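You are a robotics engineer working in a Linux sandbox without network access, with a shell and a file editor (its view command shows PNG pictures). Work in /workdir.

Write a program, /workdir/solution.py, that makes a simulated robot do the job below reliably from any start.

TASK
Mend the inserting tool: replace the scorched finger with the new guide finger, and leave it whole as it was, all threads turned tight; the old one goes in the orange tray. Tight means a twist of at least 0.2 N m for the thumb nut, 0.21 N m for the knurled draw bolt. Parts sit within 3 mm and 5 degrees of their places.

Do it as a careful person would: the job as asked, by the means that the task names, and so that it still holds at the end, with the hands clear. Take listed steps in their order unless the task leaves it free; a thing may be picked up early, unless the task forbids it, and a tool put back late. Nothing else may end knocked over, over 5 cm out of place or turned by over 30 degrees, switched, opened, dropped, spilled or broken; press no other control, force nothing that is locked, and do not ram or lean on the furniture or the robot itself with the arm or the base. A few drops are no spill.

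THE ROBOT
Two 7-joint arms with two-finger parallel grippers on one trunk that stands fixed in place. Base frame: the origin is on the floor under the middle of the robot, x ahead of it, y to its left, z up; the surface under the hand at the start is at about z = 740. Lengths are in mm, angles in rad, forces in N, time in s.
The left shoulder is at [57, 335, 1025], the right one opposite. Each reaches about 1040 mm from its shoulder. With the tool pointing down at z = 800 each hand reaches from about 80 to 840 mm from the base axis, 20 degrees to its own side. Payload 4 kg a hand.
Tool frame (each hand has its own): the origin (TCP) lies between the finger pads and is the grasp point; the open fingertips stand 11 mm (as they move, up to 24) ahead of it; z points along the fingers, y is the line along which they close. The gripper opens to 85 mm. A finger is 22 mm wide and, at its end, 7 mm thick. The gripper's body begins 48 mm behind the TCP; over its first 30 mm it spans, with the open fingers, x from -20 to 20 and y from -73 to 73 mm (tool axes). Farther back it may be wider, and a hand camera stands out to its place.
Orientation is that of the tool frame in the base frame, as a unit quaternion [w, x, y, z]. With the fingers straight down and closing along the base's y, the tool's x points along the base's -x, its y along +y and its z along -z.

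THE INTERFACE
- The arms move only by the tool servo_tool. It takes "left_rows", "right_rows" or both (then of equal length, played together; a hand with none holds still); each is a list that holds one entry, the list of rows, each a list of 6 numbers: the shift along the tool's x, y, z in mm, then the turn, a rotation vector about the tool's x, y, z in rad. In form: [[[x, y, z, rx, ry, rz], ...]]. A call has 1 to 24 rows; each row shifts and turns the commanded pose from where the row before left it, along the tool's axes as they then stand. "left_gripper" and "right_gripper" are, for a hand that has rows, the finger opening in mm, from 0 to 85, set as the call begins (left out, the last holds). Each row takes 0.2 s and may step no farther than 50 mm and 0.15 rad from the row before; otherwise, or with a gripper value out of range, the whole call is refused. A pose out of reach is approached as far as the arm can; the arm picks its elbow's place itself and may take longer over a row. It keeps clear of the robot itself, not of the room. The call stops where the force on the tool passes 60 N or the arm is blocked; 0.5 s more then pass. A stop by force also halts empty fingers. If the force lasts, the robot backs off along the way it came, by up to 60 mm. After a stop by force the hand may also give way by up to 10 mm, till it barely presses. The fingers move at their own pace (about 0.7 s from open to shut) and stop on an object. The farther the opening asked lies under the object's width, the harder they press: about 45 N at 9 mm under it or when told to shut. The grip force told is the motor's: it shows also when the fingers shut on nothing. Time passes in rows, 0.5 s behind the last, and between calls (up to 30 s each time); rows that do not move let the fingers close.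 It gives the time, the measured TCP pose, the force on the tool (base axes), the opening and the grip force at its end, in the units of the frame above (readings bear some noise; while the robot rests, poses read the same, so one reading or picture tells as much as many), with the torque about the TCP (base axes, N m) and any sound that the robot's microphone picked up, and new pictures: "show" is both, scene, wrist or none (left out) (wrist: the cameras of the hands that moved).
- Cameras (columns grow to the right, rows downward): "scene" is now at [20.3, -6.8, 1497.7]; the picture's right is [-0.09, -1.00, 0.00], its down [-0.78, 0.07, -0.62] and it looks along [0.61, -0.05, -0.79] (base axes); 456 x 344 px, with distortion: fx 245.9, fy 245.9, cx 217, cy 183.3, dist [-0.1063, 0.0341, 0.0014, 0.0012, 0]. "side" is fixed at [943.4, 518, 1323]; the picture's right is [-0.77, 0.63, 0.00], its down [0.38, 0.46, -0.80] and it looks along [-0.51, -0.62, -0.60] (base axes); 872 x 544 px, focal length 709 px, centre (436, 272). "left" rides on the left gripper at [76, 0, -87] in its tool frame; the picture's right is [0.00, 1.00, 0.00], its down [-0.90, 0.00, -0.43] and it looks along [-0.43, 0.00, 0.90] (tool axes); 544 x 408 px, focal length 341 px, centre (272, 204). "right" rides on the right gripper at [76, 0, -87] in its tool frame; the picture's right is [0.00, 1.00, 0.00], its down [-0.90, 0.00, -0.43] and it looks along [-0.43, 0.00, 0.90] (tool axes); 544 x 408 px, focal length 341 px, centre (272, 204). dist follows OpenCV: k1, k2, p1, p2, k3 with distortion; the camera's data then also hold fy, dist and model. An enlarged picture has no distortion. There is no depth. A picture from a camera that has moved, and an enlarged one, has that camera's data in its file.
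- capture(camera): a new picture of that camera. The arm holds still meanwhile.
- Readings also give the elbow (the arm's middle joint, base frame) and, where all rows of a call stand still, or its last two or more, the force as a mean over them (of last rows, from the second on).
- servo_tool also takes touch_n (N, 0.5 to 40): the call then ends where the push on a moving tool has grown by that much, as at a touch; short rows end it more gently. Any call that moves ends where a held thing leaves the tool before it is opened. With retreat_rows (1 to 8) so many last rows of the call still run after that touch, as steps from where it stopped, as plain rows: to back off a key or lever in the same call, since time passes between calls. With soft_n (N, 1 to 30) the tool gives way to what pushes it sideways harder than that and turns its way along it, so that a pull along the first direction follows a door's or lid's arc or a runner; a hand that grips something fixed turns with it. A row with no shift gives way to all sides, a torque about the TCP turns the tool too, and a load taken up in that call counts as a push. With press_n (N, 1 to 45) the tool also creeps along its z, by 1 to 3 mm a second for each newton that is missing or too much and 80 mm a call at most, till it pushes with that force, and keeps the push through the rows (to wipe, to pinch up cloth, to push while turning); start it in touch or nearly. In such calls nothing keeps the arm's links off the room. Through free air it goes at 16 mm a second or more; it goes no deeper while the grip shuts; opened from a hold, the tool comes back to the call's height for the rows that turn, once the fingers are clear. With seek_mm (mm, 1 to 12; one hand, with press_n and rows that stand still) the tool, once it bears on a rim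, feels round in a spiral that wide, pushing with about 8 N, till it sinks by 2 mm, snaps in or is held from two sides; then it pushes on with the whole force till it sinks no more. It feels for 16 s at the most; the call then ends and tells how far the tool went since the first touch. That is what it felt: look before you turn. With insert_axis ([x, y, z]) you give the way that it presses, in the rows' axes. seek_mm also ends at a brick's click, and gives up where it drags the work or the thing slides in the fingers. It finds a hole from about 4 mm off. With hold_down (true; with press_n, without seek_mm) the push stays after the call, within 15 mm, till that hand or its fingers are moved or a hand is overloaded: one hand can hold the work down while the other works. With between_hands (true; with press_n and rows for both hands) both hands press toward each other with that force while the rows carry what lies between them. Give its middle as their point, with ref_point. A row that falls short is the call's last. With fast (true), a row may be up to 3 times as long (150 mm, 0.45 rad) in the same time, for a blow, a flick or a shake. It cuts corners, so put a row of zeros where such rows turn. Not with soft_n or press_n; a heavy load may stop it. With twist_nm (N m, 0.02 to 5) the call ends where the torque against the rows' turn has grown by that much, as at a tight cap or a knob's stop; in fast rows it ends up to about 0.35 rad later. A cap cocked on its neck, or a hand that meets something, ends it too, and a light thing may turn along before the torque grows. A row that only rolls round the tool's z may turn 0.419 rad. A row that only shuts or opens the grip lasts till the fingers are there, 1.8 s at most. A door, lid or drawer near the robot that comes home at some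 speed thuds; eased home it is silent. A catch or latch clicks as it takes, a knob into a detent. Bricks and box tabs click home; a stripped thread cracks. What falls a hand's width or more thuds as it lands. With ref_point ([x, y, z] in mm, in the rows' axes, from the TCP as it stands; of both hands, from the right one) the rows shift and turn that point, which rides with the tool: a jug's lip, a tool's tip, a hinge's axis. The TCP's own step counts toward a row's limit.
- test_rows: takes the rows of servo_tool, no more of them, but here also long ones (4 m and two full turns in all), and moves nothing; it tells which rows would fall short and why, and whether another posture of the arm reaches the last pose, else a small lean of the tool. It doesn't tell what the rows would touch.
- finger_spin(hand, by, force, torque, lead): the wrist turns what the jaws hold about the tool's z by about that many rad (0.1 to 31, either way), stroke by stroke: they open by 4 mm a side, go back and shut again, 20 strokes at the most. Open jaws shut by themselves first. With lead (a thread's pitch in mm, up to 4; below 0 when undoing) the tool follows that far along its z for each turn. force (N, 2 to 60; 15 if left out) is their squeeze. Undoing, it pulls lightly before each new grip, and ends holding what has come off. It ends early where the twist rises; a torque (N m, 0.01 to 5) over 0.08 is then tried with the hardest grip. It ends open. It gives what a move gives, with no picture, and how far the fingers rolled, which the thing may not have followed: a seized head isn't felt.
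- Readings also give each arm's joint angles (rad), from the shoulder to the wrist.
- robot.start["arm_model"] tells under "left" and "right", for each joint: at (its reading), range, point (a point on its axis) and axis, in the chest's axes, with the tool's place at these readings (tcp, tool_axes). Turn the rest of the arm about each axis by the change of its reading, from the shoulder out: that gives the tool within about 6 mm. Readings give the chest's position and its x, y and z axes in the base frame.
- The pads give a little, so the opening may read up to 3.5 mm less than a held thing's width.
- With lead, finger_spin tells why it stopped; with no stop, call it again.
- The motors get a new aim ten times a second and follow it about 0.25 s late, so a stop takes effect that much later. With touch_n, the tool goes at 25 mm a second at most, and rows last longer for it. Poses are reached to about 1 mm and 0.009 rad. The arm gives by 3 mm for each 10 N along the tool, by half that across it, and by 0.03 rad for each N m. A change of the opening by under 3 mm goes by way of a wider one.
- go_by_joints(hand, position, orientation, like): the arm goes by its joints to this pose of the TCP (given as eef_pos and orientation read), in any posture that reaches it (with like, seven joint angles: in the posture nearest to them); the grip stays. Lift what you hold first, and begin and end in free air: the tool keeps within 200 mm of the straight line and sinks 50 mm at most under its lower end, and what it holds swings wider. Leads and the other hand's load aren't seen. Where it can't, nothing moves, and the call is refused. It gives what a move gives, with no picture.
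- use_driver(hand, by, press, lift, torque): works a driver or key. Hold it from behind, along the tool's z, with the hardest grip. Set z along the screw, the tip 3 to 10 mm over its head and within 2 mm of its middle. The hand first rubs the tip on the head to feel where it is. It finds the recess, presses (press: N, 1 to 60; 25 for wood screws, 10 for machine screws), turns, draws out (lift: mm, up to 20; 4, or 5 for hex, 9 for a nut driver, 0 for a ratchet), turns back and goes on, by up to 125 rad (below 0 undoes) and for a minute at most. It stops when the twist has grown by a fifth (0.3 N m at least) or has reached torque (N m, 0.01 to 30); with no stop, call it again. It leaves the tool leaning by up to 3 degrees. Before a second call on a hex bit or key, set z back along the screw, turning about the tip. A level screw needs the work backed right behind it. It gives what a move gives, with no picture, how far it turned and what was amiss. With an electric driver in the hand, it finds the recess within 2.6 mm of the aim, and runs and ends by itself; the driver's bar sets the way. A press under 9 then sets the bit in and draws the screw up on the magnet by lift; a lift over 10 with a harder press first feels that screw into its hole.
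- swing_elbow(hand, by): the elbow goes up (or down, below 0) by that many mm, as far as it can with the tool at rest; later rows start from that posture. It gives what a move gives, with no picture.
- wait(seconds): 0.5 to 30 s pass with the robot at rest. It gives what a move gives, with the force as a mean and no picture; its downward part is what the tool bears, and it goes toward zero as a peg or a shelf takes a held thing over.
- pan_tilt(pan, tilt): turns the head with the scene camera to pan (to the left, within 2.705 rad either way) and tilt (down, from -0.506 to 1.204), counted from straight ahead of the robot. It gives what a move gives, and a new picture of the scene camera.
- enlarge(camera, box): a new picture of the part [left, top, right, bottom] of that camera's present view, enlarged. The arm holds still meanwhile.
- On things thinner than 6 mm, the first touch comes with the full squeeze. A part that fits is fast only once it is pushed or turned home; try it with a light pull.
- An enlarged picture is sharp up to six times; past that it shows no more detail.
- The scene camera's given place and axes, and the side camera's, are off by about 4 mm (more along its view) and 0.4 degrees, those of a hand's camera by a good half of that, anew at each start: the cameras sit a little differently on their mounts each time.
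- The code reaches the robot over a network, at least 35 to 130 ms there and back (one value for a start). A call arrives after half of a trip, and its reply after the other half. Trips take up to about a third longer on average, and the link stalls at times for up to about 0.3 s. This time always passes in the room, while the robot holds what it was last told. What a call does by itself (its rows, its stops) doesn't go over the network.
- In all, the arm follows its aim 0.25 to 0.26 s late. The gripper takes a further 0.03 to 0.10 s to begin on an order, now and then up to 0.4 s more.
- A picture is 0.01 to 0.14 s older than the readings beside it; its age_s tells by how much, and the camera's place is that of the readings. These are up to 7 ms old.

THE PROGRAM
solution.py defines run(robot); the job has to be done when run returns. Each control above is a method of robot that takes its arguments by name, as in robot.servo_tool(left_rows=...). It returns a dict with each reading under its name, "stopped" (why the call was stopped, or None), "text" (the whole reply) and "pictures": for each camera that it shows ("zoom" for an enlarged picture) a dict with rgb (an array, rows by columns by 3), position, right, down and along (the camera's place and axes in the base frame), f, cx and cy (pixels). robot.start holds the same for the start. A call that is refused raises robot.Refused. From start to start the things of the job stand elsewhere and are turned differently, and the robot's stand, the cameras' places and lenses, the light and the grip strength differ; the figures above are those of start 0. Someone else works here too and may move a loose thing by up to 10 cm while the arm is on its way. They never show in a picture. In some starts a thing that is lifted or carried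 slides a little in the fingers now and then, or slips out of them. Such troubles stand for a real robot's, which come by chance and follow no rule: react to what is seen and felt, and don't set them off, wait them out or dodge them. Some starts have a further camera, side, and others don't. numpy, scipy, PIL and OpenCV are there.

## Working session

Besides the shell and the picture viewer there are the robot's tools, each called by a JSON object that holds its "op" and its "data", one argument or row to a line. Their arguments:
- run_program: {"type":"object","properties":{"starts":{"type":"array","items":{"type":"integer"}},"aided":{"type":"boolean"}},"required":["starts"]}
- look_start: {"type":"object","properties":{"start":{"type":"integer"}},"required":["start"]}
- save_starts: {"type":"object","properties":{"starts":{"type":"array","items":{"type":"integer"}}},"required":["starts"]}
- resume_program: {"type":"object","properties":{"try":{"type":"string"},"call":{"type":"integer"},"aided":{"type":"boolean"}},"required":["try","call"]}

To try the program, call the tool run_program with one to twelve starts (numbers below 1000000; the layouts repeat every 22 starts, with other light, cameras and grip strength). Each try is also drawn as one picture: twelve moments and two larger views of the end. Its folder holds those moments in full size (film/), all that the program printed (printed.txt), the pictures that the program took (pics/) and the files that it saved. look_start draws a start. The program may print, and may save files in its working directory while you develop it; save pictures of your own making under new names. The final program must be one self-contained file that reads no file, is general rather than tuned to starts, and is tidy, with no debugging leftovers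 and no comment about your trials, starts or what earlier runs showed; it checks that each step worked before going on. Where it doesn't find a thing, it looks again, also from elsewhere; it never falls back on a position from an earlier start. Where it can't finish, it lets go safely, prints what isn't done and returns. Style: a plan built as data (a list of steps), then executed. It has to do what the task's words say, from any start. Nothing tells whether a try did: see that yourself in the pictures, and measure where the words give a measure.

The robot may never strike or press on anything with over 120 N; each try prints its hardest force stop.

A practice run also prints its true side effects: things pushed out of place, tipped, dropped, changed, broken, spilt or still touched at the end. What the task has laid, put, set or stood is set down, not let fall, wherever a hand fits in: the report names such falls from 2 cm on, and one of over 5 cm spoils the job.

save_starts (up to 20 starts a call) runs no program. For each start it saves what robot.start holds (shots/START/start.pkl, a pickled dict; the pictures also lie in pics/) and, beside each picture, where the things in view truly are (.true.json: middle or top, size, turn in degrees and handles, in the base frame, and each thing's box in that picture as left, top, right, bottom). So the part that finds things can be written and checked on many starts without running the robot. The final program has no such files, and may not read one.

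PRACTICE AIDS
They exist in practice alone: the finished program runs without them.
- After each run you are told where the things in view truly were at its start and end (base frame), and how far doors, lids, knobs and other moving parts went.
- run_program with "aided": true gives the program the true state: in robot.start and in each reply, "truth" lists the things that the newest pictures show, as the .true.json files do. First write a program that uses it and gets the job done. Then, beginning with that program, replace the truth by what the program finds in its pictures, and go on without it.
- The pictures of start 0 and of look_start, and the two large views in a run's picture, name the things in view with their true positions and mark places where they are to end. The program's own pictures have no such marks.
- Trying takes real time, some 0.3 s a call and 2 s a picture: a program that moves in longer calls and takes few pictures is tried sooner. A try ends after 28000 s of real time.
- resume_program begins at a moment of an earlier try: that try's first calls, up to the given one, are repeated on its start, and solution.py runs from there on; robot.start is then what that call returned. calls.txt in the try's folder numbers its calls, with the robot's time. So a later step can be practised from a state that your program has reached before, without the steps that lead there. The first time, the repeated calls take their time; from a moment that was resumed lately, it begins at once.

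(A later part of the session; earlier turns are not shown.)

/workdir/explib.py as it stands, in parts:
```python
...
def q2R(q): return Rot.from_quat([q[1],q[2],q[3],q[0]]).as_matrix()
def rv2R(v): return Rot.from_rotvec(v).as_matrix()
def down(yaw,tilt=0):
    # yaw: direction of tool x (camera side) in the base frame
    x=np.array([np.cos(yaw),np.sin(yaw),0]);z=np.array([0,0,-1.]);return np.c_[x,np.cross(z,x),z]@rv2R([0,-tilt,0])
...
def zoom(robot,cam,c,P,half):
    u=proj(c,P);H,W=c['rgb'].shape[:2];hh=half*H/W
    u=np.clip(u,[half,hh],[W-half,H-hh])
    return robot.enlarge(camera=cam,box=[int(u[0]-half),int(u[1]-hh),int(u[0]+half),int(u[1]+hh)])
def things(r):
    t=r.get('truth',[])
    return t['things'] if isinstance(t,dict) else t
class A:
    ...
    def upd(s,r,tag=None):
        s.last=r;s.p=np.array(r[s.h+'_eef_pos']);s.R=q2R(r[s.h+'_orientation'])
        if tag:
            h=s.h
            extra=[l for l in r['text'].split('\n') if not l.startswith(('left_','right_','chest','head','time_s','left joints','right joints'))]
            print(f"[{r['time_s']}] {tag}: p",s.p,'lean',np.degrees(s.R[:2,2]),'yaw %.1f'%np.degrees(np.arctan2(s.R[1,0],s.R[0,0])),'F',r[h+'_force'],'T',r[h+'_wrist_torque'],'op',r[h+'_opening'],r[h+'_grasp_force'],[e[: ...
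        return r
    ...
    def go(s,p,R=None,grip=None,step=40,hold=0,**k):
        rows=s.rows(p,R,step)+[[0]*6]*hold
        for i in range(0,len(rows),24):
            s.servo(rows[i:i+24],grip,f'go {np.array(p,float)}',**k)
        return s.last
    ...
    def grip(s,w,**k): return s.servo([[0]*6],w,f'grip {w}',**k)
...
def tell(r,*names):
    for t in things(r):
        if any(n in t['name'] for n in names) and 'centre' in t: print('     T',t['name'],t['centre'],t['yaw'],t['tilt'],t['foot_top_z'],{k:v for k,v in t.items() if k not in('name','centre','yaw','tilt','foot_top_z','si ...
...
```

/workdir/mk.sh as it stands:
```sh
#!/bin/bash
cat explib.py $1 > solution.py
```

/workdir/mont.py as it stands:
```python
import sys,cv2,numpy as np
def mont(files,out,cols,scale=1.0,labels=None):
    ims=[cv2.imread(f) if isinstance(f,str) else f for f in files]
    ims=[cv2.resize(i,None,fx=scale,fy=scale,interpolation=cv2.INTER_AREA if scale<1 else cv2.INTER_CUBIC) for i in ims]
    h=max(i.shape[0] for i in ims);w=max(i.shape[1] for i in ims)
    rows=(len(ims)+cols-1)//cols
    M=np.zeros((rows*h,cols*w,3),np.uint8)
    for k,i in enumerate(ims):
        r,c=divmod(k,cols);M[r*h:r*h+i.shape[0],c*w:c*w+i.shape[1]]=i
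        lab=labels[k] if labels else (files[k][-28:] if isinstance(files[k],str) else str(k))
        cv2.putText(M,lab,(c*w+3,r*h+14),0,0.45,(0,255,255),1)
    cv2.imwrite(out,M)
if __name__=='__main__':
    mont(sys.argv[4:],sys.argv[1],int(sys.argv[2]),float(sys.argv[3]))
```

```bash
cd /workdir; d=$(ls -d runs/* | tail -1); ls $d/pics;  python3 mont.py v/a.png 2 1 $(ls $d/pics/*{zoom,left}.png | grep -v 000_ | sort | tail -6)
```

```text
019_side.json
019_side.png
020_left.json
020_left.png
021_zoom.json
021_zoom.png
022_zoom.json
022_zoom.png
023_zoom.json
023_zoom.png
028_zoom.json
028_zoom.png
031_zoom.json
031_zoom.png
```

View /workdir/v/a.png

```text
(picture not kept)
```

```bash
cd /workdir; tail -4 runs/008_start0/calls.txt
cat >> explib.py <<'E'
Z=np.array([0,0,1.])
def find(r,name,near=None):
    c=[t for t in things(r) if name in t['name'] and 'centre' in t]
    if near is not None:c.sort(key=lambda t:np.linalg.norm(np.array(t['centre'][:2])-near[:2]))
    return c[0] if c else None
E
python3 - <<'E'
s=open('/workdir/explib.py').read()
s=s.replace("r['stopped'],extra)","[e[:110] for e in extra])")
open('/workdir/explib.py','w').write(s)
E
cat > e4.py <<'E'
def run(robot):
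    L=A(robot,'left');side=robot.capture(camera='side')['pictures']['side']
    C=np.array([605,100,0.]);N=np.array([605,162,0.])
    R=L.R.copy()
    L.grip(33);L.grip(44)
    L.go(L.p+Z*45,R)
    tell(zoom(robot,'side',side,N+Z*850,120),'bolt')
    R=down(np.radians(-90))   # closing along x, camera to -y
    L.go(C+Z*940,R,grip=72)
    L.go(C+Z*890,R,show='wrist');L.go(C+Z*852,R);L.go(C+Z*852,R)
    L.grip(48)
    tell(zoom(robot,'side',side,C+Z*850,150),'bolt','cap')
    L.go(L.p+Z*35,R,step=10,show='wrist')
    tell(zoom(robot,'side',side,C+Z*850,100),'bolt','cap')
    P=np.array([450,60,0.])
    L.go(P+Z*L.p[2],R);L.go(P+Z*775,R)
    L.go(P+Z*750,R,touch_n=4,step=5)
    L.grip(70)
    L.go(P+Z*900,R,show='wrist')
    L.go(C+Z*900,R,grip=26,show='wrist')
    robot.enlarge(camera='left',box=[182,100,362,235])
    tell(zoom(robot,'side',side,C+Z*810,75),'bolt','cap','strip')
    L.go(C+Z*862,R);L.go(C+Z*862,R)
    L.grip(8)
    tell(zoom(robot,'side',side,C+Z*830,100),'strip')
    L.go(L.p+Z*70,R,step=10,show='wrist')
    tell(zoom(robot,'side',side,C+Z*850,100),'strip')
    P=np.array([450,150,0.])
    L.go(P+Z*L.p[2],R);L.go(P+Z*835,R)
    L.go(P+Z*810,R,touch_n=4,step=5)
    L.grip(40)
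    L.go(P+Z*900,R,show='wrist')
    tell(zoom(robot,'side',side,P+Z*770,75),'strip','cap')
    tell(zoom(robot,'side',side,C+Z*800,75),'strip','finger')
E
./mk.sh e4.py
```

```text
22 154.8 s servo_tool
23 154.9 s enlarge
24 157.2 s servo_tool
25 157.3 s enlarge
```

{"op": "resume_program", "data": {
  "try": "runs/008_start0",
  "call": 24,
  "aided": true
}}

```text
start 0: the program ran to its end; ended at 186 s after 37 calls; force stops 0; side effects: none; picture: runs/009_start0/film.png
truly, at the start (base frame, mm): guide finger middle [605.0, 80.0, 797.0], turned -90.0 degrees; guide finger middle [622.0, 90.0, 797.0], turned -30.0 degrees; guide finger middle [622.0, 110.0, 797.0], turned 30.0 degrees; guide finger middle [605.0, 120.0, 797.0], turned 90.0 degrees; guide finger middle [665.0, -110.0, 783.0], turned -90.0 degrees; guide finger middle [588.0, 90.0, 797.0], turned -150.0 degrees; clamp ring middle [605.0, 100.0, 784.0], turned -90.0 degrees; bronze stripper middle [605.0, 100.0, 814.0], turned -90.0 degrees; guide cap middle [605.0, 100.0, 839.0], turned -90.0 degrees; thumb nut middle [605.0, 162.0, 798.0], turned -90.0 degrees; thumb nut middle [605.0, 38.0, 799.0], turned -90.0 degrees; knurled draw bolt middle [605.0, 100.0, 818.0], turned -90.0 degrees; scorched finger middle [588.0, 110.0, 797.0], turned 150.0 degrees; orange tray top [564.0, -111.0, 744.0], turned -5.0 degrees; orange tray middle [564.0, -111.0, 755.0], turned -5.0 degrees; inserting tool leaflet middle [814.0, 70.0, 873.0], turned -83.0 degrees
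truly, at the end (base frame, mm): guide finger middle [605.0, 80.0, 797.0], turned -90.0 degrees; guide finger middle [622.0, 90.0, 797.0], turned -30.0 degrees; guide finger middle [622.0, 110.0, 797.0], turned 30.0 degrees; guide finger middle [605.0, 120.0, 797.0], turned 90.0 degrees; guide finger middle [665.0, -110.0, 783.0], turned -90.0 degrees; guide finger middle [587.0, 90.0, 797.0], turned -150.0 degrees; clamp ring middle [605.0, 100.0, 784.0], turned -90.0 degrees; bronze stripper middle [605.0, 100.0, 814.0], turned -91.0 degrees; guide cap middle [605.0, 100.0, 839.0], turned -90.0 degrees; thumb nut middle [605.0, 162.0, 798.0], turned -90.0 degrees; thumb nut middle [605.0, 38.0, 799.0], turned -90.0 degrees; knurled draw bolt middle [611.0, 160.0, 845.0], turned 51.0 degrees; scorched finger middle [587.0, 110.0, 797.0], turned 150.0 degrees; orange tray top [564.0, -111.0, 744.0], turned -5.0 degrees; inserting tool leaflet middle [814.0, 70.0, 873.0], turned -83.0 degrees; orange tray middle [564.0, -111.0, 755.0], turned -5.0 degrees
-0.9, -0.9, 0.3] T [0.02, -0.01, 0.01] op 8.0 0.1 []
     T bronze stripper [605.0, 100.0, 814.0] -91.0 0 [778.0, 849.0] {}
[180.1] go [581.9 150.9 993.7]: p [581.3 151.7 923.6] lean [ 0.52 -0.24] yaw -155.8 F [0.9, 0.1, 0.0] T [-0.02, -0.01, 0.02] op 8.0 0.0 ['left hand out of reach, approached as far as the arm can: row 1 (row 1: joint 6, 7 at its end (1 is at the sho']
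     T bronze stripper [605.0, 100.0, 814.0] -91.0 0 [778.0, 849.0] {}
[181.1] go [450.  150.  923.6]: p [578.5 153.1 923.8] lean [ 1.11 -0.22] yaw -154.8 F [-0.2, -0.8, -0.5] T [0.0, 0.01, -0.01] op 8.0 0.1 ['left hand out of reach, approached as far as the arm can: row 1 (row 1: joint 6, 7 at its end (1 is at the sho']
[181.9] go [450. 150. 835.]: p [576.4 152.  923.5] lean [ 1.11 -0.22] yaw -154.8 F [0.4, 0.0, -0.3] T [-0.02, 0.02, 0.02] op 8.0 0.0 ['left hand out of reach, approached as far as the arm can: row 1 (row 1: joint 6, 7 at its end (1 is at the sho']
[182.8] go [450. 150. 810.]: p [574.1 151.1 922.7] lean [ 1.08 -0.11] yaw -154.8 F [0.4, 0.3, 0.1] T [-0.01, 0.03, 0.0] op 8.0 0.0 ['left hand out of reach, approached as far as the arm can: row 1 (row 1: joint 6, 7 at its end (1 is at the sho']
[183.8] go [450. 150. 810.]: p [570.6 155.5 918.9] lean [ 1.08 -0.1 ] yaw -153.3 F [-0.3, 0.3, -0.7] T [0.01, -0.01, -0.01] op 8.0 0.0 ['left hand out of reach, approached as far as the arm can: row 2 (row 2: joint 6, 7 at its end (1 is at the sho']
[185.0] grip 40: p [570.6 155.6 918.9] lean [ 1.08 -0.1 ] yaw -153.3 F [0.0, -0.1, -0.5] T [0.01, 0.0, -0.01] op 40.0 0.0 []
[185.9] go [450. 150. 900.]: p [569.1 156.2 919. ] lean [ 1.08 -0.09] yaw -152.8 F [0.4, -0.1, -0.7] T [0.01, -0.03, 0.02] op 40.0 0.1 ['left hand out of reach, approached as far as the arm can: row 1 (row 1: joint 6, 7 at its end (1 is at the sho']
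     T bronze stripper [605.0, 100.0, 814.0] -91.0 0 [778.0, 849.0] {}
     T guide cap [605.0, 100.0, 839.0] -90.0 0 [829.0, 850.0] {}
     T guide finger [605.0, 80.0, 797.0] -90.0 0 [758.0, 836.0] {}
     T guide finger [622.0, 90.0, 797.0] -30.0 0 [758.0, 836.0] {}
     T guide finger [622.0, 110.0, 797.0] 30.0 1 [758.0, 836.0] {}
     T guide finger [605.0, 120.0, 797.0] 90.0 1 [758.0, 836.0] {}
     T guide finger [665.0, -110.0, 783.0] -90.0 0 [744.0, 822.0] {}
     T guide finger [587.0, 90.0, 797.0] -150.0 0 [758.0, 836.0] {}
     T bronze stripper [605.0, 100.0, 814.0] -91.0 0 [778.0, 849.0] {}
     T scorched finger [587.0, 110.0, 797.0] 150.0 1 [758.0, 836.0] {}
```

```bash
cd /workdir; d=$(ls -d runs/* | tail -1); cat $d/printed.txt;  python3 mont.py v/a.png 3 0.7 $(ls $d/pics/*{zoom,left}.png | grep -v 000_ | sort )
```

```text
[158.4] grip 33: p [605.6 162.6 904.2] lean [0.15 0.21] yaw 160.3 F [0.8, -0.1, -0.1] T [-0.01, 0.0, -0.06] op 33.4 0.0 []
[159.4] grip 44: p [605.7 162.7 904.1] lean [0.15 0.21] yaw 160.3 F [0.1, -0.5, 0.8] T [0.0, 0.01, -0.02] op 44.2 0.1 []
[160.4] go [605.7 162.7 949.1]: p [606.3 163.  950.2] lean [0.27 0.19] yaw 160.3 F [0.3, 0.1, -0.5] T [0.0, -0.03, -0.02] op 44.2 0.0 []
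     T knurled draw bolt [611.0, 160.0, 845.0] 51.0 9 [795.0, 896.0] {}
[163.0] go [605. 100. 940.]: p [605.1 140.6 945.7] lean [0.12 0.71] yaw -162.2 F [0.2, 0.9, -0.8] T [0.01, -0.01, 0.0] op 72.5 0.0 ['left hand out of reach, approached as far as the arm can: row 6 (row 6: joint 6, 7 at its end (1 is at the sho']
[163.8] go [605. 100. 890.]: p [605.1 140.8 945.9] lean [0.01 0.7 ] yaw -162.2 F [0.1, 0.4, 0.4] T [-0.02, -0.02, -0.01] op 72.5 0.0 ['left hand out of reach, approached as far as the arm can: row 1 (row 1: joint 6, 7 at its end (1 is at the sho']
[164.6] go [605. 100. 852.]: p [605.1 140.9 945.9] lean [0.01 0.7 ] yaw -162.2 F [-0.5, 0.1, 0.1] T [-0.02, 0.04, -0.01] op 72.5 0.2 ['left hand out of reach, approached as far as the arm can: row 1 (row 1: joint 6, 7 at its end (1 is at the sho']
[165.4] go [605. 100. 852.]: p [605.1 140.9 945.8] lean [0.01 0.7 ] yaw -162.2 F [-0.1, -0.1, 0.3] T [0.04, 0.01, -0.02] op 72.5 0.0 ['left hand out of reach, approached as far as the arm can: row 1 (row 1: joint 6, 7 at its end (1 is at the sho']
[166.5] grip 48: p [605.1 140.8 945.8] lean [0.01 0.7 ] yaw -162.2 F [-1.1, 0.8, -0.2] T [0.0, -0.01, -0.01] op 48.3 0.0 []
     T guide cap [605.0, 100.0, 839.0] -90.0 0 [829.0, 850.0] {}
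     T knurled draw bolt [611.0, 160.0, 845.0] 51.0 9 [795.0, 896.0] {}
[167.4] go [605.1 140.8 980.8]: p [605.1 140.8 945.9] lean [0.01 0.7 ] yaw -162.2 F [0.5, 0.0, -1.1] T [0.03, -0.01, 0.0] op 48.3 0.0 ['left hand out of reach, approached as far as the arm can: row 1 (row 1: joint 6, 7 at its end (1 is at the sho']
     T guide cap [605.0, 100.0, 839.0] -90.0 0 [829.0, 850.0] {}
     T knurled draw bolt [611.0, 160.0, 845.0] 51.0 9 [795.0, 896.0] {}
[168.4] go [450.   60.  945.9]: p [605.1 140.8 945.8] lean [0.01 0.7 ] yaw -162.2 F [0.3, -0.1, -0.9] T [-0.01, 0.01, 0.03] op 48.3 0.0 ['left hand out of reach, approached as far as the arm can: row 1 (row 1: joint 6, 7 at its end (1 is at the sho']
[169.2] go [450.  60. 775.]: p [604.3 140.  945.8] lean [0.01 0.7 ] yaw -162.2 F [-0.5, -0.5, -0.5] T [-0.02, -0.01, -0.01] op 48.3 0.1 ['left hand out of reach, approached as far as the arm can: row 1 (row 1: joint 6, 7 at its end (1 is at the sho']
[170.2] go [450.  60. 750.]: p [599.1 139.9 941.1] lean [0.47 0.66] yaw -161.1 F [0.3, 0.3, -0.3] T [0.01, -0.01, -0.02] op 48.3 0.0 ['left hand out of reach, approached as far as the arm can: row 2 (row 2: joint 6, 7 at its end (1 is at the sho']
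[171.2] go [450.  60. 750.]: p [593.8 141.4 937.5] lean [0.52 0.33] yaw -159.8 F [0.1, 0.4, 0.4] T [0.02, -0.02, 0.04] op 48.3 0.0 ['left hand out of reach, approached as far as the arm can: row 2 (row 2: joint 6, 7 at its end (1 is at the sho']
[172.9] go [450.  60. 750.]: p [583.9 150.7 923.9] lean [0.63 0.37] yaw -156.3 F [-0.4, 0.1, 1.3] T [-0.02, 0.02, 0.0] op 48.3 0.0 ['left hand out of reach, approached as far as the arm can: row 5 (row 5: joint 6, 7 at its end (1 is at the sho']
[174.1] grip 70: p [584.  150.8 923.9] lean [ 0.52 -0.24] yaw -156.3 F [-0.3, 1.1, -0.3] T [0.02, 0.01, -0.02] op 70.1 0.1 []
[174.9] go [450.  60. 900.]: p [581.9 150.8 924. ] lean [ 0.52 -0.24] yaw -155.8 F [-0.1, -0.3, 0.3] T [0.02, 0.01, -0.02] op 70.1 0.1 ['left hand out of reach, approached as far as the arm can: row 1 (row 1: joint 6, 7 at its end (1 is at the sho']
[176.2] go [605. 100. 900.]: p [581.9 150.9 923.7] lean [ 0.52 -0.24] yaw -155.8 F [0.4, -0.2, -0.2] T [-0.02, 0.01, -0.03] op 26.1 0.1 ['left hand out of reach, approached as far as the arm can: row 1 (row 1: joint 6, 7 at its end (1 is at the sho']
     T bronze stripper [605.0, 100.0, 814.0] -91.0 0 [778.0, 849.0] {}
     T guide cap [605.0, 100.0, 839.0] -90.0 0 [829.0, 850.0] {}
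     T knurled draw bolt [611.0, 160.0, 845.0] 51.0 9 [795.0, 896.0] {}
[177.3] go [605. 100. 862.]: p [581.9 150.9 923.7] lean [ 0.52 -0.24] yaw -155.8 F [0.5, -0.2, 0.2] T [0.04, -0.05, 0.01] op 26.1 0.1 ['left hand out of reach, approached as far as the arm can: row 1 (row 1: joint 6, 7 at its end (1 is at the sho']
[178.1] go [605. 100. 862.]: p [581.9 150.9 923.7] lean [ 0.52 -0.24] yaw -155.8 F [-0.2, -0.4, -0.2] T [0.01, -0.03, 0.0] op 26.1 0.0 ['left hand out of reach, approached as far as the arm can: row 1 (row 1: joint 6, 7 at its end (1 is at the sho']
[179.2] grip 8: p [581.9 150.9 923.7] lean [ 0.52 -0.24] yaw -155.8 F [-0.9, -0.9, 0.3] T [0.02, -0.01, 0.01] op 8.0 0.1 []
     T bronze stripper [605.0, 100.0, 814.0] -91.0 0 [778.0, 849.0] {}
[180.1] go [581.9 150.9 993.7]: p [581.3 151.7 923.6] lean [ 0.52 -0.24] yaw -155.8 F [0.9, 0.1, 0.0] T [-0.02, -0.01, 0.02] op 8.0 0.0 ['left hand out of reach, approached as far as the arm can: row 1 (row 1: joint 6, 7 at its end (1 is at the sho']
     T bronze stripper [605.0, 100.0, 814.0] -91.0 0 [778.0, 849.0] {}
[181.1] go [450.  150.  923.6]: p [578.5 153.1 923.8] lean [ 1.11 -0.22] yaw -154.8 F [-0.2, -0.8, -0.5] T [0.0, 0.01, -0.01] op 8.0 0.1 ['left hand out of reach, approached as far as the arm can: row 1 (row 1: joint 6, 7 at its end (1 is at the sho']
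[181.9] go [450. 150. 835.]: p [576.4 152.  923.5] lean [ 1.11 -0.22] yaw -154.8 F [0.4, 0.0, -0.3] T [-0.02, 0.02, 0.02] op 8.0 0.0 ['left hand out of reach, approached as far as the arm can: row 1 (row 1: joint 6, 7 at its end (1 is at the sho']
[182.8] go [450. 150. 810.]: p [574.1 151.1 922.7] lean [ 1.08 -0.11] yaw -154.8 F [0.4, 0.3, 0.1] T [-0.01, 0.03, 0.0] op 8.0 0.0 ['left hand out of reach, approached as far as the arm can: row 1 (row 1: joint 6, 7 at its end (1 is at the sho']
[183.8] go [450. 150. 810.]: p [570.6 155.5 918.9] lean [ 1.08 -0.1 ] yaw -153.3 F [-0.3, 0.3, -0.7] T [0.01, -0.01, -0.01] op 8.0 0.0 ['left hand out of reach, approached as far as the arm can: row 2 (row 2: joint 6, 7 at its end (1 is at the sho']
[185.0] grip 40: p [570.6 155.6 918.9] lean [ 1.08 -0.1 ] yaw -153.3 F [0.0, -0.1, -0.5] T [0.01, 0.0, -0.01] op 40.0 0.0 []
[185.9] go [450. 150. 900.]: p [569.1 156.2 919. ] lean [ 1.08 -0.09] yaw -152.8 F [0.4, -0.1, -0.7] T [0.01, -0.03, 0.02] op 40.0 0.1 ['left hand out of reach, approached as far as the arm can: row 1 (row 1: joint 6, 7 at its end (1 is at the sho']
     T bronze stripper [605.0, 100.0, 814.0] -91.0 0 [778.0, 849.0] {}
     T guide cap [605.0, 100.0, 839.0] -90.0 0 [829.0, 850.0] {}
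     T guide finger [605.0, 80.0, 797.0] -90.0 0 [758.0, 836.0] {}
     T guide finger [622.0, 90.0, 797.0] -30.0 0 [758.0, 836.0] {}
     T guide finger [622.0, 110.0, 797.0] 30.0 1 [758.0, 836.0] {}
     T guide finger [605.0, 120.0, 797.0] 90.0 1 [758.0, 836.0] {}
     T guide finger [665.0, -110.0, 783.0] -90.0 0 [744.0, 822.0] {}
     T guide finger [587.0, 90.0, 797.0] -150.0 0 [758.0, 836.0] {}
     T bronze stripper [605.0, 100.0, 814.0] -91.0 0 [778.0, 849.0] {}
     T scorched finger [587.0, 110.0, 797.0] 150.0 1 [758.0, 836.0] {}
```

View /workdir/v/a.png

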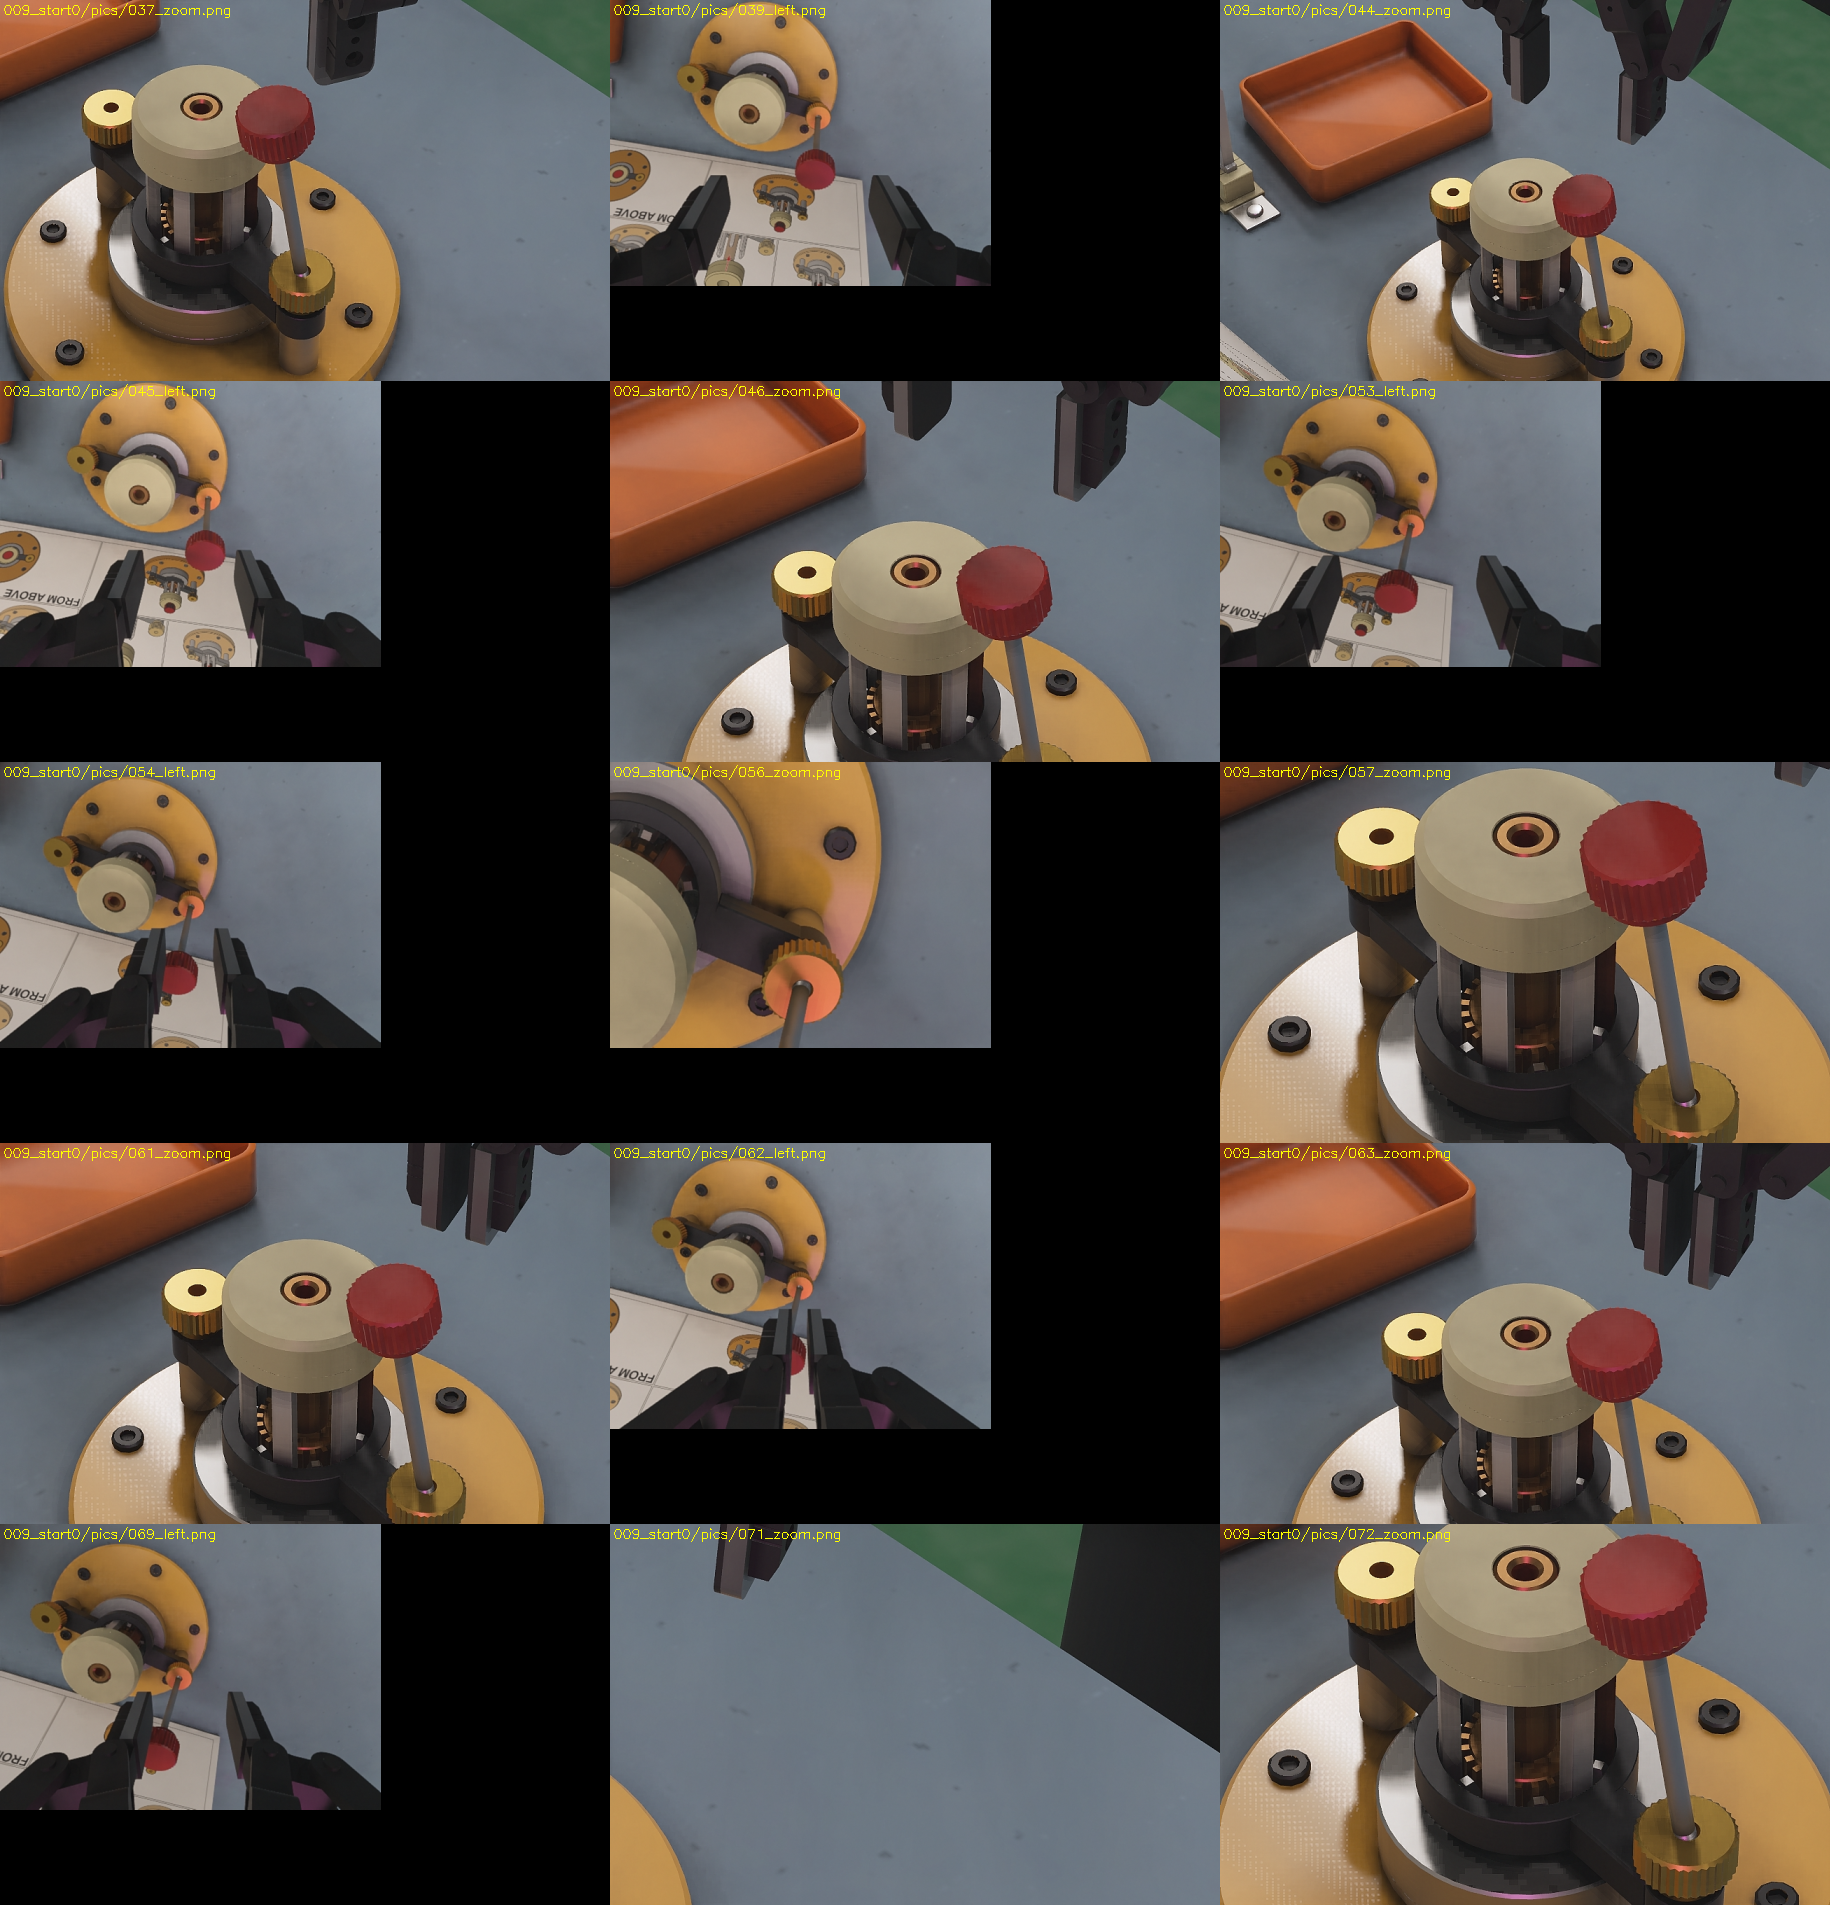

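```bash
cd /workdir; cat > e5.py <<'E'
import pickle
def run(robot):
    t0=time.time()
    rng=np.random.default_rng(1)
    h='left';r=robot.start
    p=np.array(r[h+'_eef_pos']);R=q2R(r[h+'_orientation']);log=[]
    p0=p.copy();R0=R.copy()
    for i in range(70):
        if i%7==0:
            tp=p0+rng.uniform(-15,15,3);tR=R0@rv2R(rng.uniform(-.05,.05,3)*[0,0,1]-[0,0,.05])
        else:
            tp=p+rng.uniform(-.5,.5,3)*(i%7>1);tR=R@rv2R(rng.uniform(-.003,.003,3)*(i%7>4))
        row=list(R.T@(tp-p))+list(Rot.from_matrix(R.T@tR).as_rotvec())
        r=robot.servo_tool(left_rows=[[[float(v) for v in row]]]);p,R=tp,tR
        log.append((p,R,np.array(r[h+'_eef_pos']),q2R(r[h+'_orientation']),r['left_joint angles']))
    pickle.dump(log,open('log.pkl','wb'))
    print(t0,time.time())
E
./mk.sh e5.py
```

```text
(no output)
```

{"op": "run_program", "data": {
  "starts": [0,1,6,7,8,15],
  "aided": true
}}

```text
start 0: the program ran to its end; ended at 58 s after 70 calls; force stops 0; side effects: none; picture: runs/010_start0/film.png
truly, at the start (base frame, mm): guide finger middle [605.0, 80.0, 797.0], turned -90.0 degrees; guide finger middle [622.0, 90.0, 797.0], turned -30.0 degrees; guide finger middle [622.0, 110.0, 797.0], turned 30.0 degrees; guide finger middle [605.0, 120.0, 797.0], turned 90.0 degrees; guide finger middle [665.0, -110.0, 783.0], turned -90.0 degrees; guide finger middle [588.0, 90.0, 797.0], turned -150.0 degrees; clamp ring middle [605.0, 100.0, 784.0], turned -90.0 degrees; bronze stripper middle [605.0, 100.0, 814.0], turned -90.0 degrees; guide cap middle [605.0, 100.0, 839.0], turned -90.0 degrees; thumb nut middle [605.0, 162.0, 798.0], turned -90.0 degrees; thumb nut middle [605.0, 38.0, 799.0], turned -90.0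 degrees; knurled draw bolt middle [605.0, 100.0, 818.0], turned -90.0 degrees; scorched finger middle [588.0, 110.0, 797.0], turned 150.0 degrees; orange tray top [564.0, -111.0, 744.0], turned -5.0 degrees; orange tray middle [564.0, -111.0, 755.0], turned -5.0 degrees; inserting tool leaflet middle [814.0, 70.0, 873.0], turned -83.0 degrees
truly, at the end (base frame, mm): guide finger middle [605.0, 80.0, 797.0], turned -90.0 degrees; guide finger middle [622.0, 90.0, 797.0], turned -30.0 degrees; guide finger middle [622.0, 110.0, 797.0], turned 30.0 degrees; guide finger middle [605.0, 120.0, 797.0], turned 90.0 degrees; guide finger middle [665.0, -110.0, 783.0], turned -90.0 degrees; guide finger middle [588.0, 90.0, 797.0], turned -150.0 degrees; clamp ring middle [605.0, 100.0, 784.0], turned -90.0 degrees; bronze stripper middle [605.0, 100.0, 814.0], turned -90.0 degrees; guide cap middle [605.0, 100.0, 839.0], turned -90.0 degrees; thumb nut middle [605.0, 162.0, 798.0], turned -90.0 degrees; thumb nut middle [605.0, 38.0, 799.0], turned -90.0 degrees; knurled draw bolt middle [605.0, 100.0, 818.0], turned -90.0 degrees; scorched finger middle [588.0, 110.0, 797.0], turned 150.0 degrees; orange tray top [564.0, -111.0, 744.0], turned -5.0 degrees; orange tray middle [564.0, -111.0, 755.0], turned -5.0 degrees; inserting tool leaflet middle [814.0, 70.0, 873.0], turned -83.0 degrees
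1797968665.5582142 1797968705.8228388

start 1: the program ran to its end; ended at 57 s after 70 calls; force stops 0; side effects: none; picture: runs/010_start1/film.png
truly, at the start (base frame, mm): guide finger middle [555.0, 30.0, 797.0], turned -90.0 degrees; guide finger middle [572.0, 40.0, 797.0], turned -30.0 degrees; guide finger middle [572.0, 60.0, 797.0], turned 30.0 degrees; guide finger middle [555.0, 70.0, 797.0], turned 90.0 degrees; guide finger middle [615.0, -160.0, 783.0], turned -90.0 degrees; guide finger middle [538.0, 40.0, 797.0], turned -150.0 degrees; clamp ring middle [555.0, 50.0, 784.0], turned -90.0 degrees; bronze stripper middle [555.0, 50.0, 814.0], turned -90.0 degrees; guide cap middle [555.0, 50.0, 839.0], turned -90.0 degrees; thumb nut middle [555.0, 112.0, 798.0], turned -90.0 degrees; thumb nut middle [555.0, -12.0, 799.0], turned -90.0 degrees; knurled draw bolt middle [555.0, 50.0, 818.0], turned -90.0 degrees; scorched finger middle [538.0, 60.0, 797.0], turned 150.0 degrees; orange tray top [500.0, -93.0, 744.0], turned -10.0 degrees; orange tray middle [500.0, -93.0, 755.0], turned -10.0 degrees; inserting tool leaflet middle [776.0, 27.0, 873.0], turned -78.0 degrees
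truly, at the end (base frame, mm): guide finger middle [555.0, 30.0, 797.0], turned -90.0 degrees; guide finger middle [572.0, 40.0, 797.0], turned -30.0 degrees; guide finger middle [572.0, 60.0, 797.0], turned 30.0 degrees; guide finger middle [555.0, 70.0, 797.0], turned 90.0 degrees; guide finger middle [615.0, -160.0, 783.0], turned -90.0 degrees; guide finger middle [538.0, 40.0, 797.0], turned -150.0 degrees; clamp ring middle [555.0, 50.0, 784.0], turned -90.0 degrees; bronze stripper middle [555.0, 50.0, 814.0], turned -90.0 degrees; guide cap middle [555.0, 50.0, 839.0], turned -90.0 degrees; thumb nut middle [555.0, 112.0, 798.0], turned -90.0 degrees; thumb nut middle [555.0, -12.0, 799.0], turned -90.0 degrees; knurled draw bolt middle [555.0, 50.0, 818.0], turned -90.0 degrees; scorched finger middle [538.0, 60.0, 797.0], turned 150.0 degrees; orange tray top [500.0, -93.0, 744.0], turned -10.0 degrees; orange tray middle [500.0, -93.0, 755.0], turned -10.0 degrees; inserting tool leaflet middle [776.0, 27.0, 873.0], turned -78.0 degrees
1797968664.5808253 1797968703.9340959

start 6: the program ran to its end; ended at 53 s after 70 calls; force stops 0; side effects: none; picture: runs/010_start6/film.png
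truly, at the start (base frame, mm): guide finger middle [505.0, 80.0, 797.0], turned -90.0 degrees; guide finger middle [522.0, 90.0, 797.0], turned -30.0 degrees; guide finger middle [522.0, 110.0, 797.0], turned 30.0 degrees; guide finger middle [505.0, 120.0, 797.0], turned 90.0 degrees; guide finger middle [565.0, -110.0, 783.0], turned -90.0 degrees; guide finger middle [488.0, 90.0, 797.0], turned -150.0 degrees; clamp ring middle [505.0, 100.0, 784.0], turned -90.0 degrees; bronze stripper middle [505.0, 100.0, 814.0], turned -90.0 degrees; guide cap middle [505.0, 100.0, 839.0], turned -90.0 degrees; thumb nut middle [505.0, 162.0, 798.0], turned -90.0 degrees; thumb nut middle [505.0, 38.0, 799.0], turned -90.0 degrees; knurled draw bolt middle [505.0, 100.0, 818.0], turned -90.0 degrees; scorched finger middle [488.0, 110.0, 797.0], turned 150.0 degrees; orange tray top [476.0, -119.0, 744.0], turned -175.0 degrees; orange tray middle [476.0, -119.0, 755.0], turned -175.0 degrees; inserting tool leaflet middle [741.0, -18.0, 873.0], turned -74.0 degrees
truly, at the end (base frame, mm): guide finger middle [505.0, 80.0, 797.0], turned -90.0 degrees; guide finger middle [522.0, 90.0, 797.0], turned -30.0 degrees; guide finger middle [522.0, 110.0, 797.0], turned 30.0 degrees; guide finger middle [505.0, 120.0, 797.0], turned 90.0 degrees; guide finger middle [565.0, -110.0, 783.0], turned -90.0 degrees; guide finger middle [488.0, 90.0, 797.0], turned -150.0 degrees; clamp ring middle [505.0, 100.0, 784.0], turned -90.0 degrees; bronze stripper middle [505.0, 100.0, 814.0], turned -90.0 degrees; guide cap middle [505.0, 100.0, 839.0], turned -90.0 degrees; thumb nut middle [505.0, 162.0, 798.0], turned -90.0 degrees; thumb nut middle [505.0, 38.0, 799.0], turned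 -90.0 degrees; knurled draw bolt middle [505.0, 100.0, 818.0], turned -90.0 degrees; scorched finger middle [488.0, 110.0, 797.0], turned 150.0 degrees; orange tray top [476.0, -119.0, 744.0], turned -175.0 degrees; orange tray middle [476.0, -119.0, 755.0], turned -175.0 degrees; inserting tool leaflet middle [741.0, -18.0, 873.0], turned -74.0 degrees
1797968696.3824644 1797968730.8416421

start 7: the program ran to its end; ended at 57 s after 70 calls; force stops 0; side effects: none; picture: runs/010_start7/film.png
truly, at the start (base frame, mm): guide finger middle [655.0, 30.0, 797.0], turned -90.0 degrees; guide finger middle [672.0, 40.0, 797.0], turned -30.0 degrees; guide finger middle [655.0, 70.0, 797.0], turned 90.0 degrees; guide finger middle [715.0, -160.0, 783.0], turned -90.0 degrees; guide finger middle [638.0, 40.0, 797.0], turned -150.0 degrees; clamp ring middle [655.0, 50.0, 784.0], turned -90.0 degrees; bronze stripper middle [655.0, 50.0, 814.0], turned -90.0 degrees; guide cap middle [655.0, 50.0, 839.0], turned -90.0 degrees; thumb nut middle [655.0, 112.0, 798.0], turned -90.0 degrees; thumb nut middle [655.0, -12.0, 799.0], turned -90.0 degrees; knurled draw bolt middle [655.0, 50.0, 818.0], turned -90.0 degrees; scorched finger middle [638.0, 60.0, 797.0], turned 150.0 degrees; orange tray top [582.0, -88.0, 744.0], turned -21.0 degrees; orange tray middle [582.0, -88.0, 755.0], turned -21.0 degrees; through screw middle [615.0, 607.0, 784.0], turned -90.0 degrees
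truly, at the end (base frame, mm): guide finger middle [655.0, 30.0, 797.0], turned -90.0 degrees; guide finger middle [672.0, 40.0, 797.0], turned -30.0 degrees; guide finger middle [655.0, 70.0, 797.0], turned 90.0 degrees; guide finger middle [715.0, -160.0, 783.0], turned -90.0 degrees; guide finger middle [638.0, 40.0, 797.0], turned -150.0 degrees; clamp ring middle [655.0, 50.0, 784.0], turned -90.0 degrees; bronze stripper middle [655.0, 50.0, 814.0], turned -90.0 degrees; guide cap middle [655.0, 50.0, 839.0], turned -90.0 degrees; thumb nut middle [655.0, 112.0, 798.0], turned -90.0 degrees; thumb nut middle [655.0, -12.0, 799.0], turned -90.0 degrees; knurled draw bolt middle [655.0, 50.0, 818.0], turned -90.0 degrees; scorched finger middle [638.0, 60.0, 797.0], turned 150.0 degrees; orange tray top [582.0, -88.0, 744.0], turned -21.0 degrees; orange tray middle [582.0, -88.0, 755.0], turned -21.0 degrees; through screw middle [615.0, 607.0, 784.0], turned -90.0 degrees
1797968696.4479194 1797968732.2536337

start 8: the program ran to its end; ended at 57 s after 70 calls; force stops 0; side effects: none; picture: runs/010_start8/film.png
truly, at the start (base frame, mm): guide finger middle [605.0, -20.0, 797.0], turned -90.0 degrees; guide finger middle [622.0, -10.0, 797.0], turned -30.0 degrees; guide finger middle [622.0, 10.0, 797.0], turned 30.0 degrees; guide finger middle [605.0, 20.0, 797.0], turned 90.0 degrees; guide finger middle [665.0, -210.0, 783.0], turned -90.0 degrees; guide finger middle [588.0, -10.0, 797.0], turned -150.0 degrees; clamp ring middle [605.0, 0.0, 784.0], turned -90.0 degrees; bronze stripper middle [605.0, 0.0, 814.0], turned -90.0 degrees; guide cap middle [605.0, 0.0, 839.0], turned -90.0 degrees; thumb nut middle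 [605.0, 62.0, 798.0], turned -90.0 degrees; thumb nut middle [605.0, -62.0, 799.0], turned -90.0 degrees; knurled draw bolt middle [605.0, 0.0, 818.0], turned -90.0 degrees; scorched finger middle [588.0, 10.0, 797.0], turned 150.0 degrees; orange tray top [578.0, -187.0, 744.0], turned 83.0 degrees; orange tray middle [578.0, -187.0, 755.0], turned 83.0 degrees; inserting tool leaflet middle [846.0, -93.0, 873.0], turned -104.0 degrees
truly, at the end (base frame, mm): guide finger middle [605.0, -20.0, 797.0], turned -90.0 degrees; guide finger middle [622.0, -10.0, 797.0], turned -30.0 degrees; guide finger middle [622.0, 10.0, 797.0], turned 30.0 degrees; guide finger middle [605.0, 20.0, 797.0], turned 90.0 degrees; guide finger middle [665.0, -210.0, 783.0], turned -90.0 degrees; guide finger middle [588.0, -10.0, 797.0], turned -150.0 degrees; clamp ring middle [605.0, 0.0, 784.0], turned -90.0 degrees; bronze stripper middle [605.0, 0.0, 814.0], turned -90.0 degrees; guide cap middle [605.0, 0.0, 839.0], turned -90.0 degrees; thumb nut middle [605.0, 62.0, 798.0], turned -90.0 degrees; thumb nut middle [605.0, -62.0, 799.0], turned -90.0 degrees; knurled draw bolt middle [605.0, 0.0, 818.0], turned -90.0 degrees; scorched finger middle [588.0, 10.0, 797.0], turned 150.0 degrees; orange tray top [578.0, -187.0, 744.0], turned 83.0 degrees; orange tray middle [578.0, -187.0, 755.0], turned 83.0 degrees; inserting tool leaflet middle [846.0, -93.0, 873.0], turned -104.0 degrees
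1797968665.0162733 1797968705.0193515

start 15: the program ran to its end; ended at 53 s after 70 calls; force stops 0; side effects: none; picture: runs/010_start15/film.png
truly, at the start (base frame, mm): guide finger middle [455.0, 130.0, 797.0], turned -90.0 degrees; guide finger middle [472.0, 140.0, 797.0], turned -30.0 degrees; guide finger middle [472.0, 160.0, 797.0], turned 30.0 degrees; guide finger middle [455.0, 170.0, 797.0], turned 90.0 degrees; guide finger middle [515.0, -60.0, 783.0], turned -90.0 degrees; guide finger middle [438.0, 140.0, 797.0], turned -150.0 degrees; clamp ring middle [455.0, 150.0, 784.0], turned -90.0 degrees; bronze stripper middle [455.0, 150.0, 814.0], turned -90.0 degrees; guide cap middle [455.0, 150.0, 839.0], turned -90.0 degrees; thumb nut middle [455.0, 212.0, 798.0], turned -90.0 degrees; thumb nut middle [455.0, 88.0, 799.0], turned -90.0 degrees; knurled draw bolt middle [455.0, 150.0, 818.0], turned -90.0 degrees; scorched finger middle [438.0, 160.0, 797.0], turned 150.0 degrees; orange tray top [385.0, -170.0, 744.0], turned -90.0 degrees; orange tray middle [385.0, -170.0, 755.0], turned -90.0 degrees; inserting tool leaflet middle [663.0, 137.0, 873.0], turned -94.0 degrees
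truly, at the end (base frame, mm): guide finger middle [455.0, 130.0, 797.0], turned -90.0 degrees; guide finger middle [472.0, 140.0, 797.0], turned -30.0 degrees; guide finger middle [472.0, 160.0, 797.0], turned 30.0 degrees; guide finger middle [455.0, 170.0, 797.0], turned 90.0 degrees; guide finger middle [515.0, -60.0, 783.0], turned -90.0 degrees; guide finger middle [438.0, 140.0, 797.0], turned -150.0 degrees; clamp ring middle [455.0, 150.0, 784.0], turned -90.0 degrees; bronze stripper middle [455.0, 150.0, 814.0], turned -90.0 degrees; guide cap middle [455.0, 150.0, 839.0], turned -90.0 degrees; thumb nut middle [455.0, 212.0, 798.0], turned -90.0 degrees; thumb nut middle [455.0, 88.0, 799.0], turned -90.0 degrees; knurled draw bolt middle [455.0, 150.0, 818.0], turned -90.0 degrees; scorched finger middle [438.0, 160.0, 797.0], turned 150.0 degrees; orange tray top [385.0, -170.0, 744.0], turned -90.0 degrees; orange tray middle [385.0, -170.0, 755.0], turned -90.0 degrees; inserting tool leaflet middle [663.0, 137.0, 873.0], turned -94.0 degrees
1797968665.338958 1797968702.9645004
```

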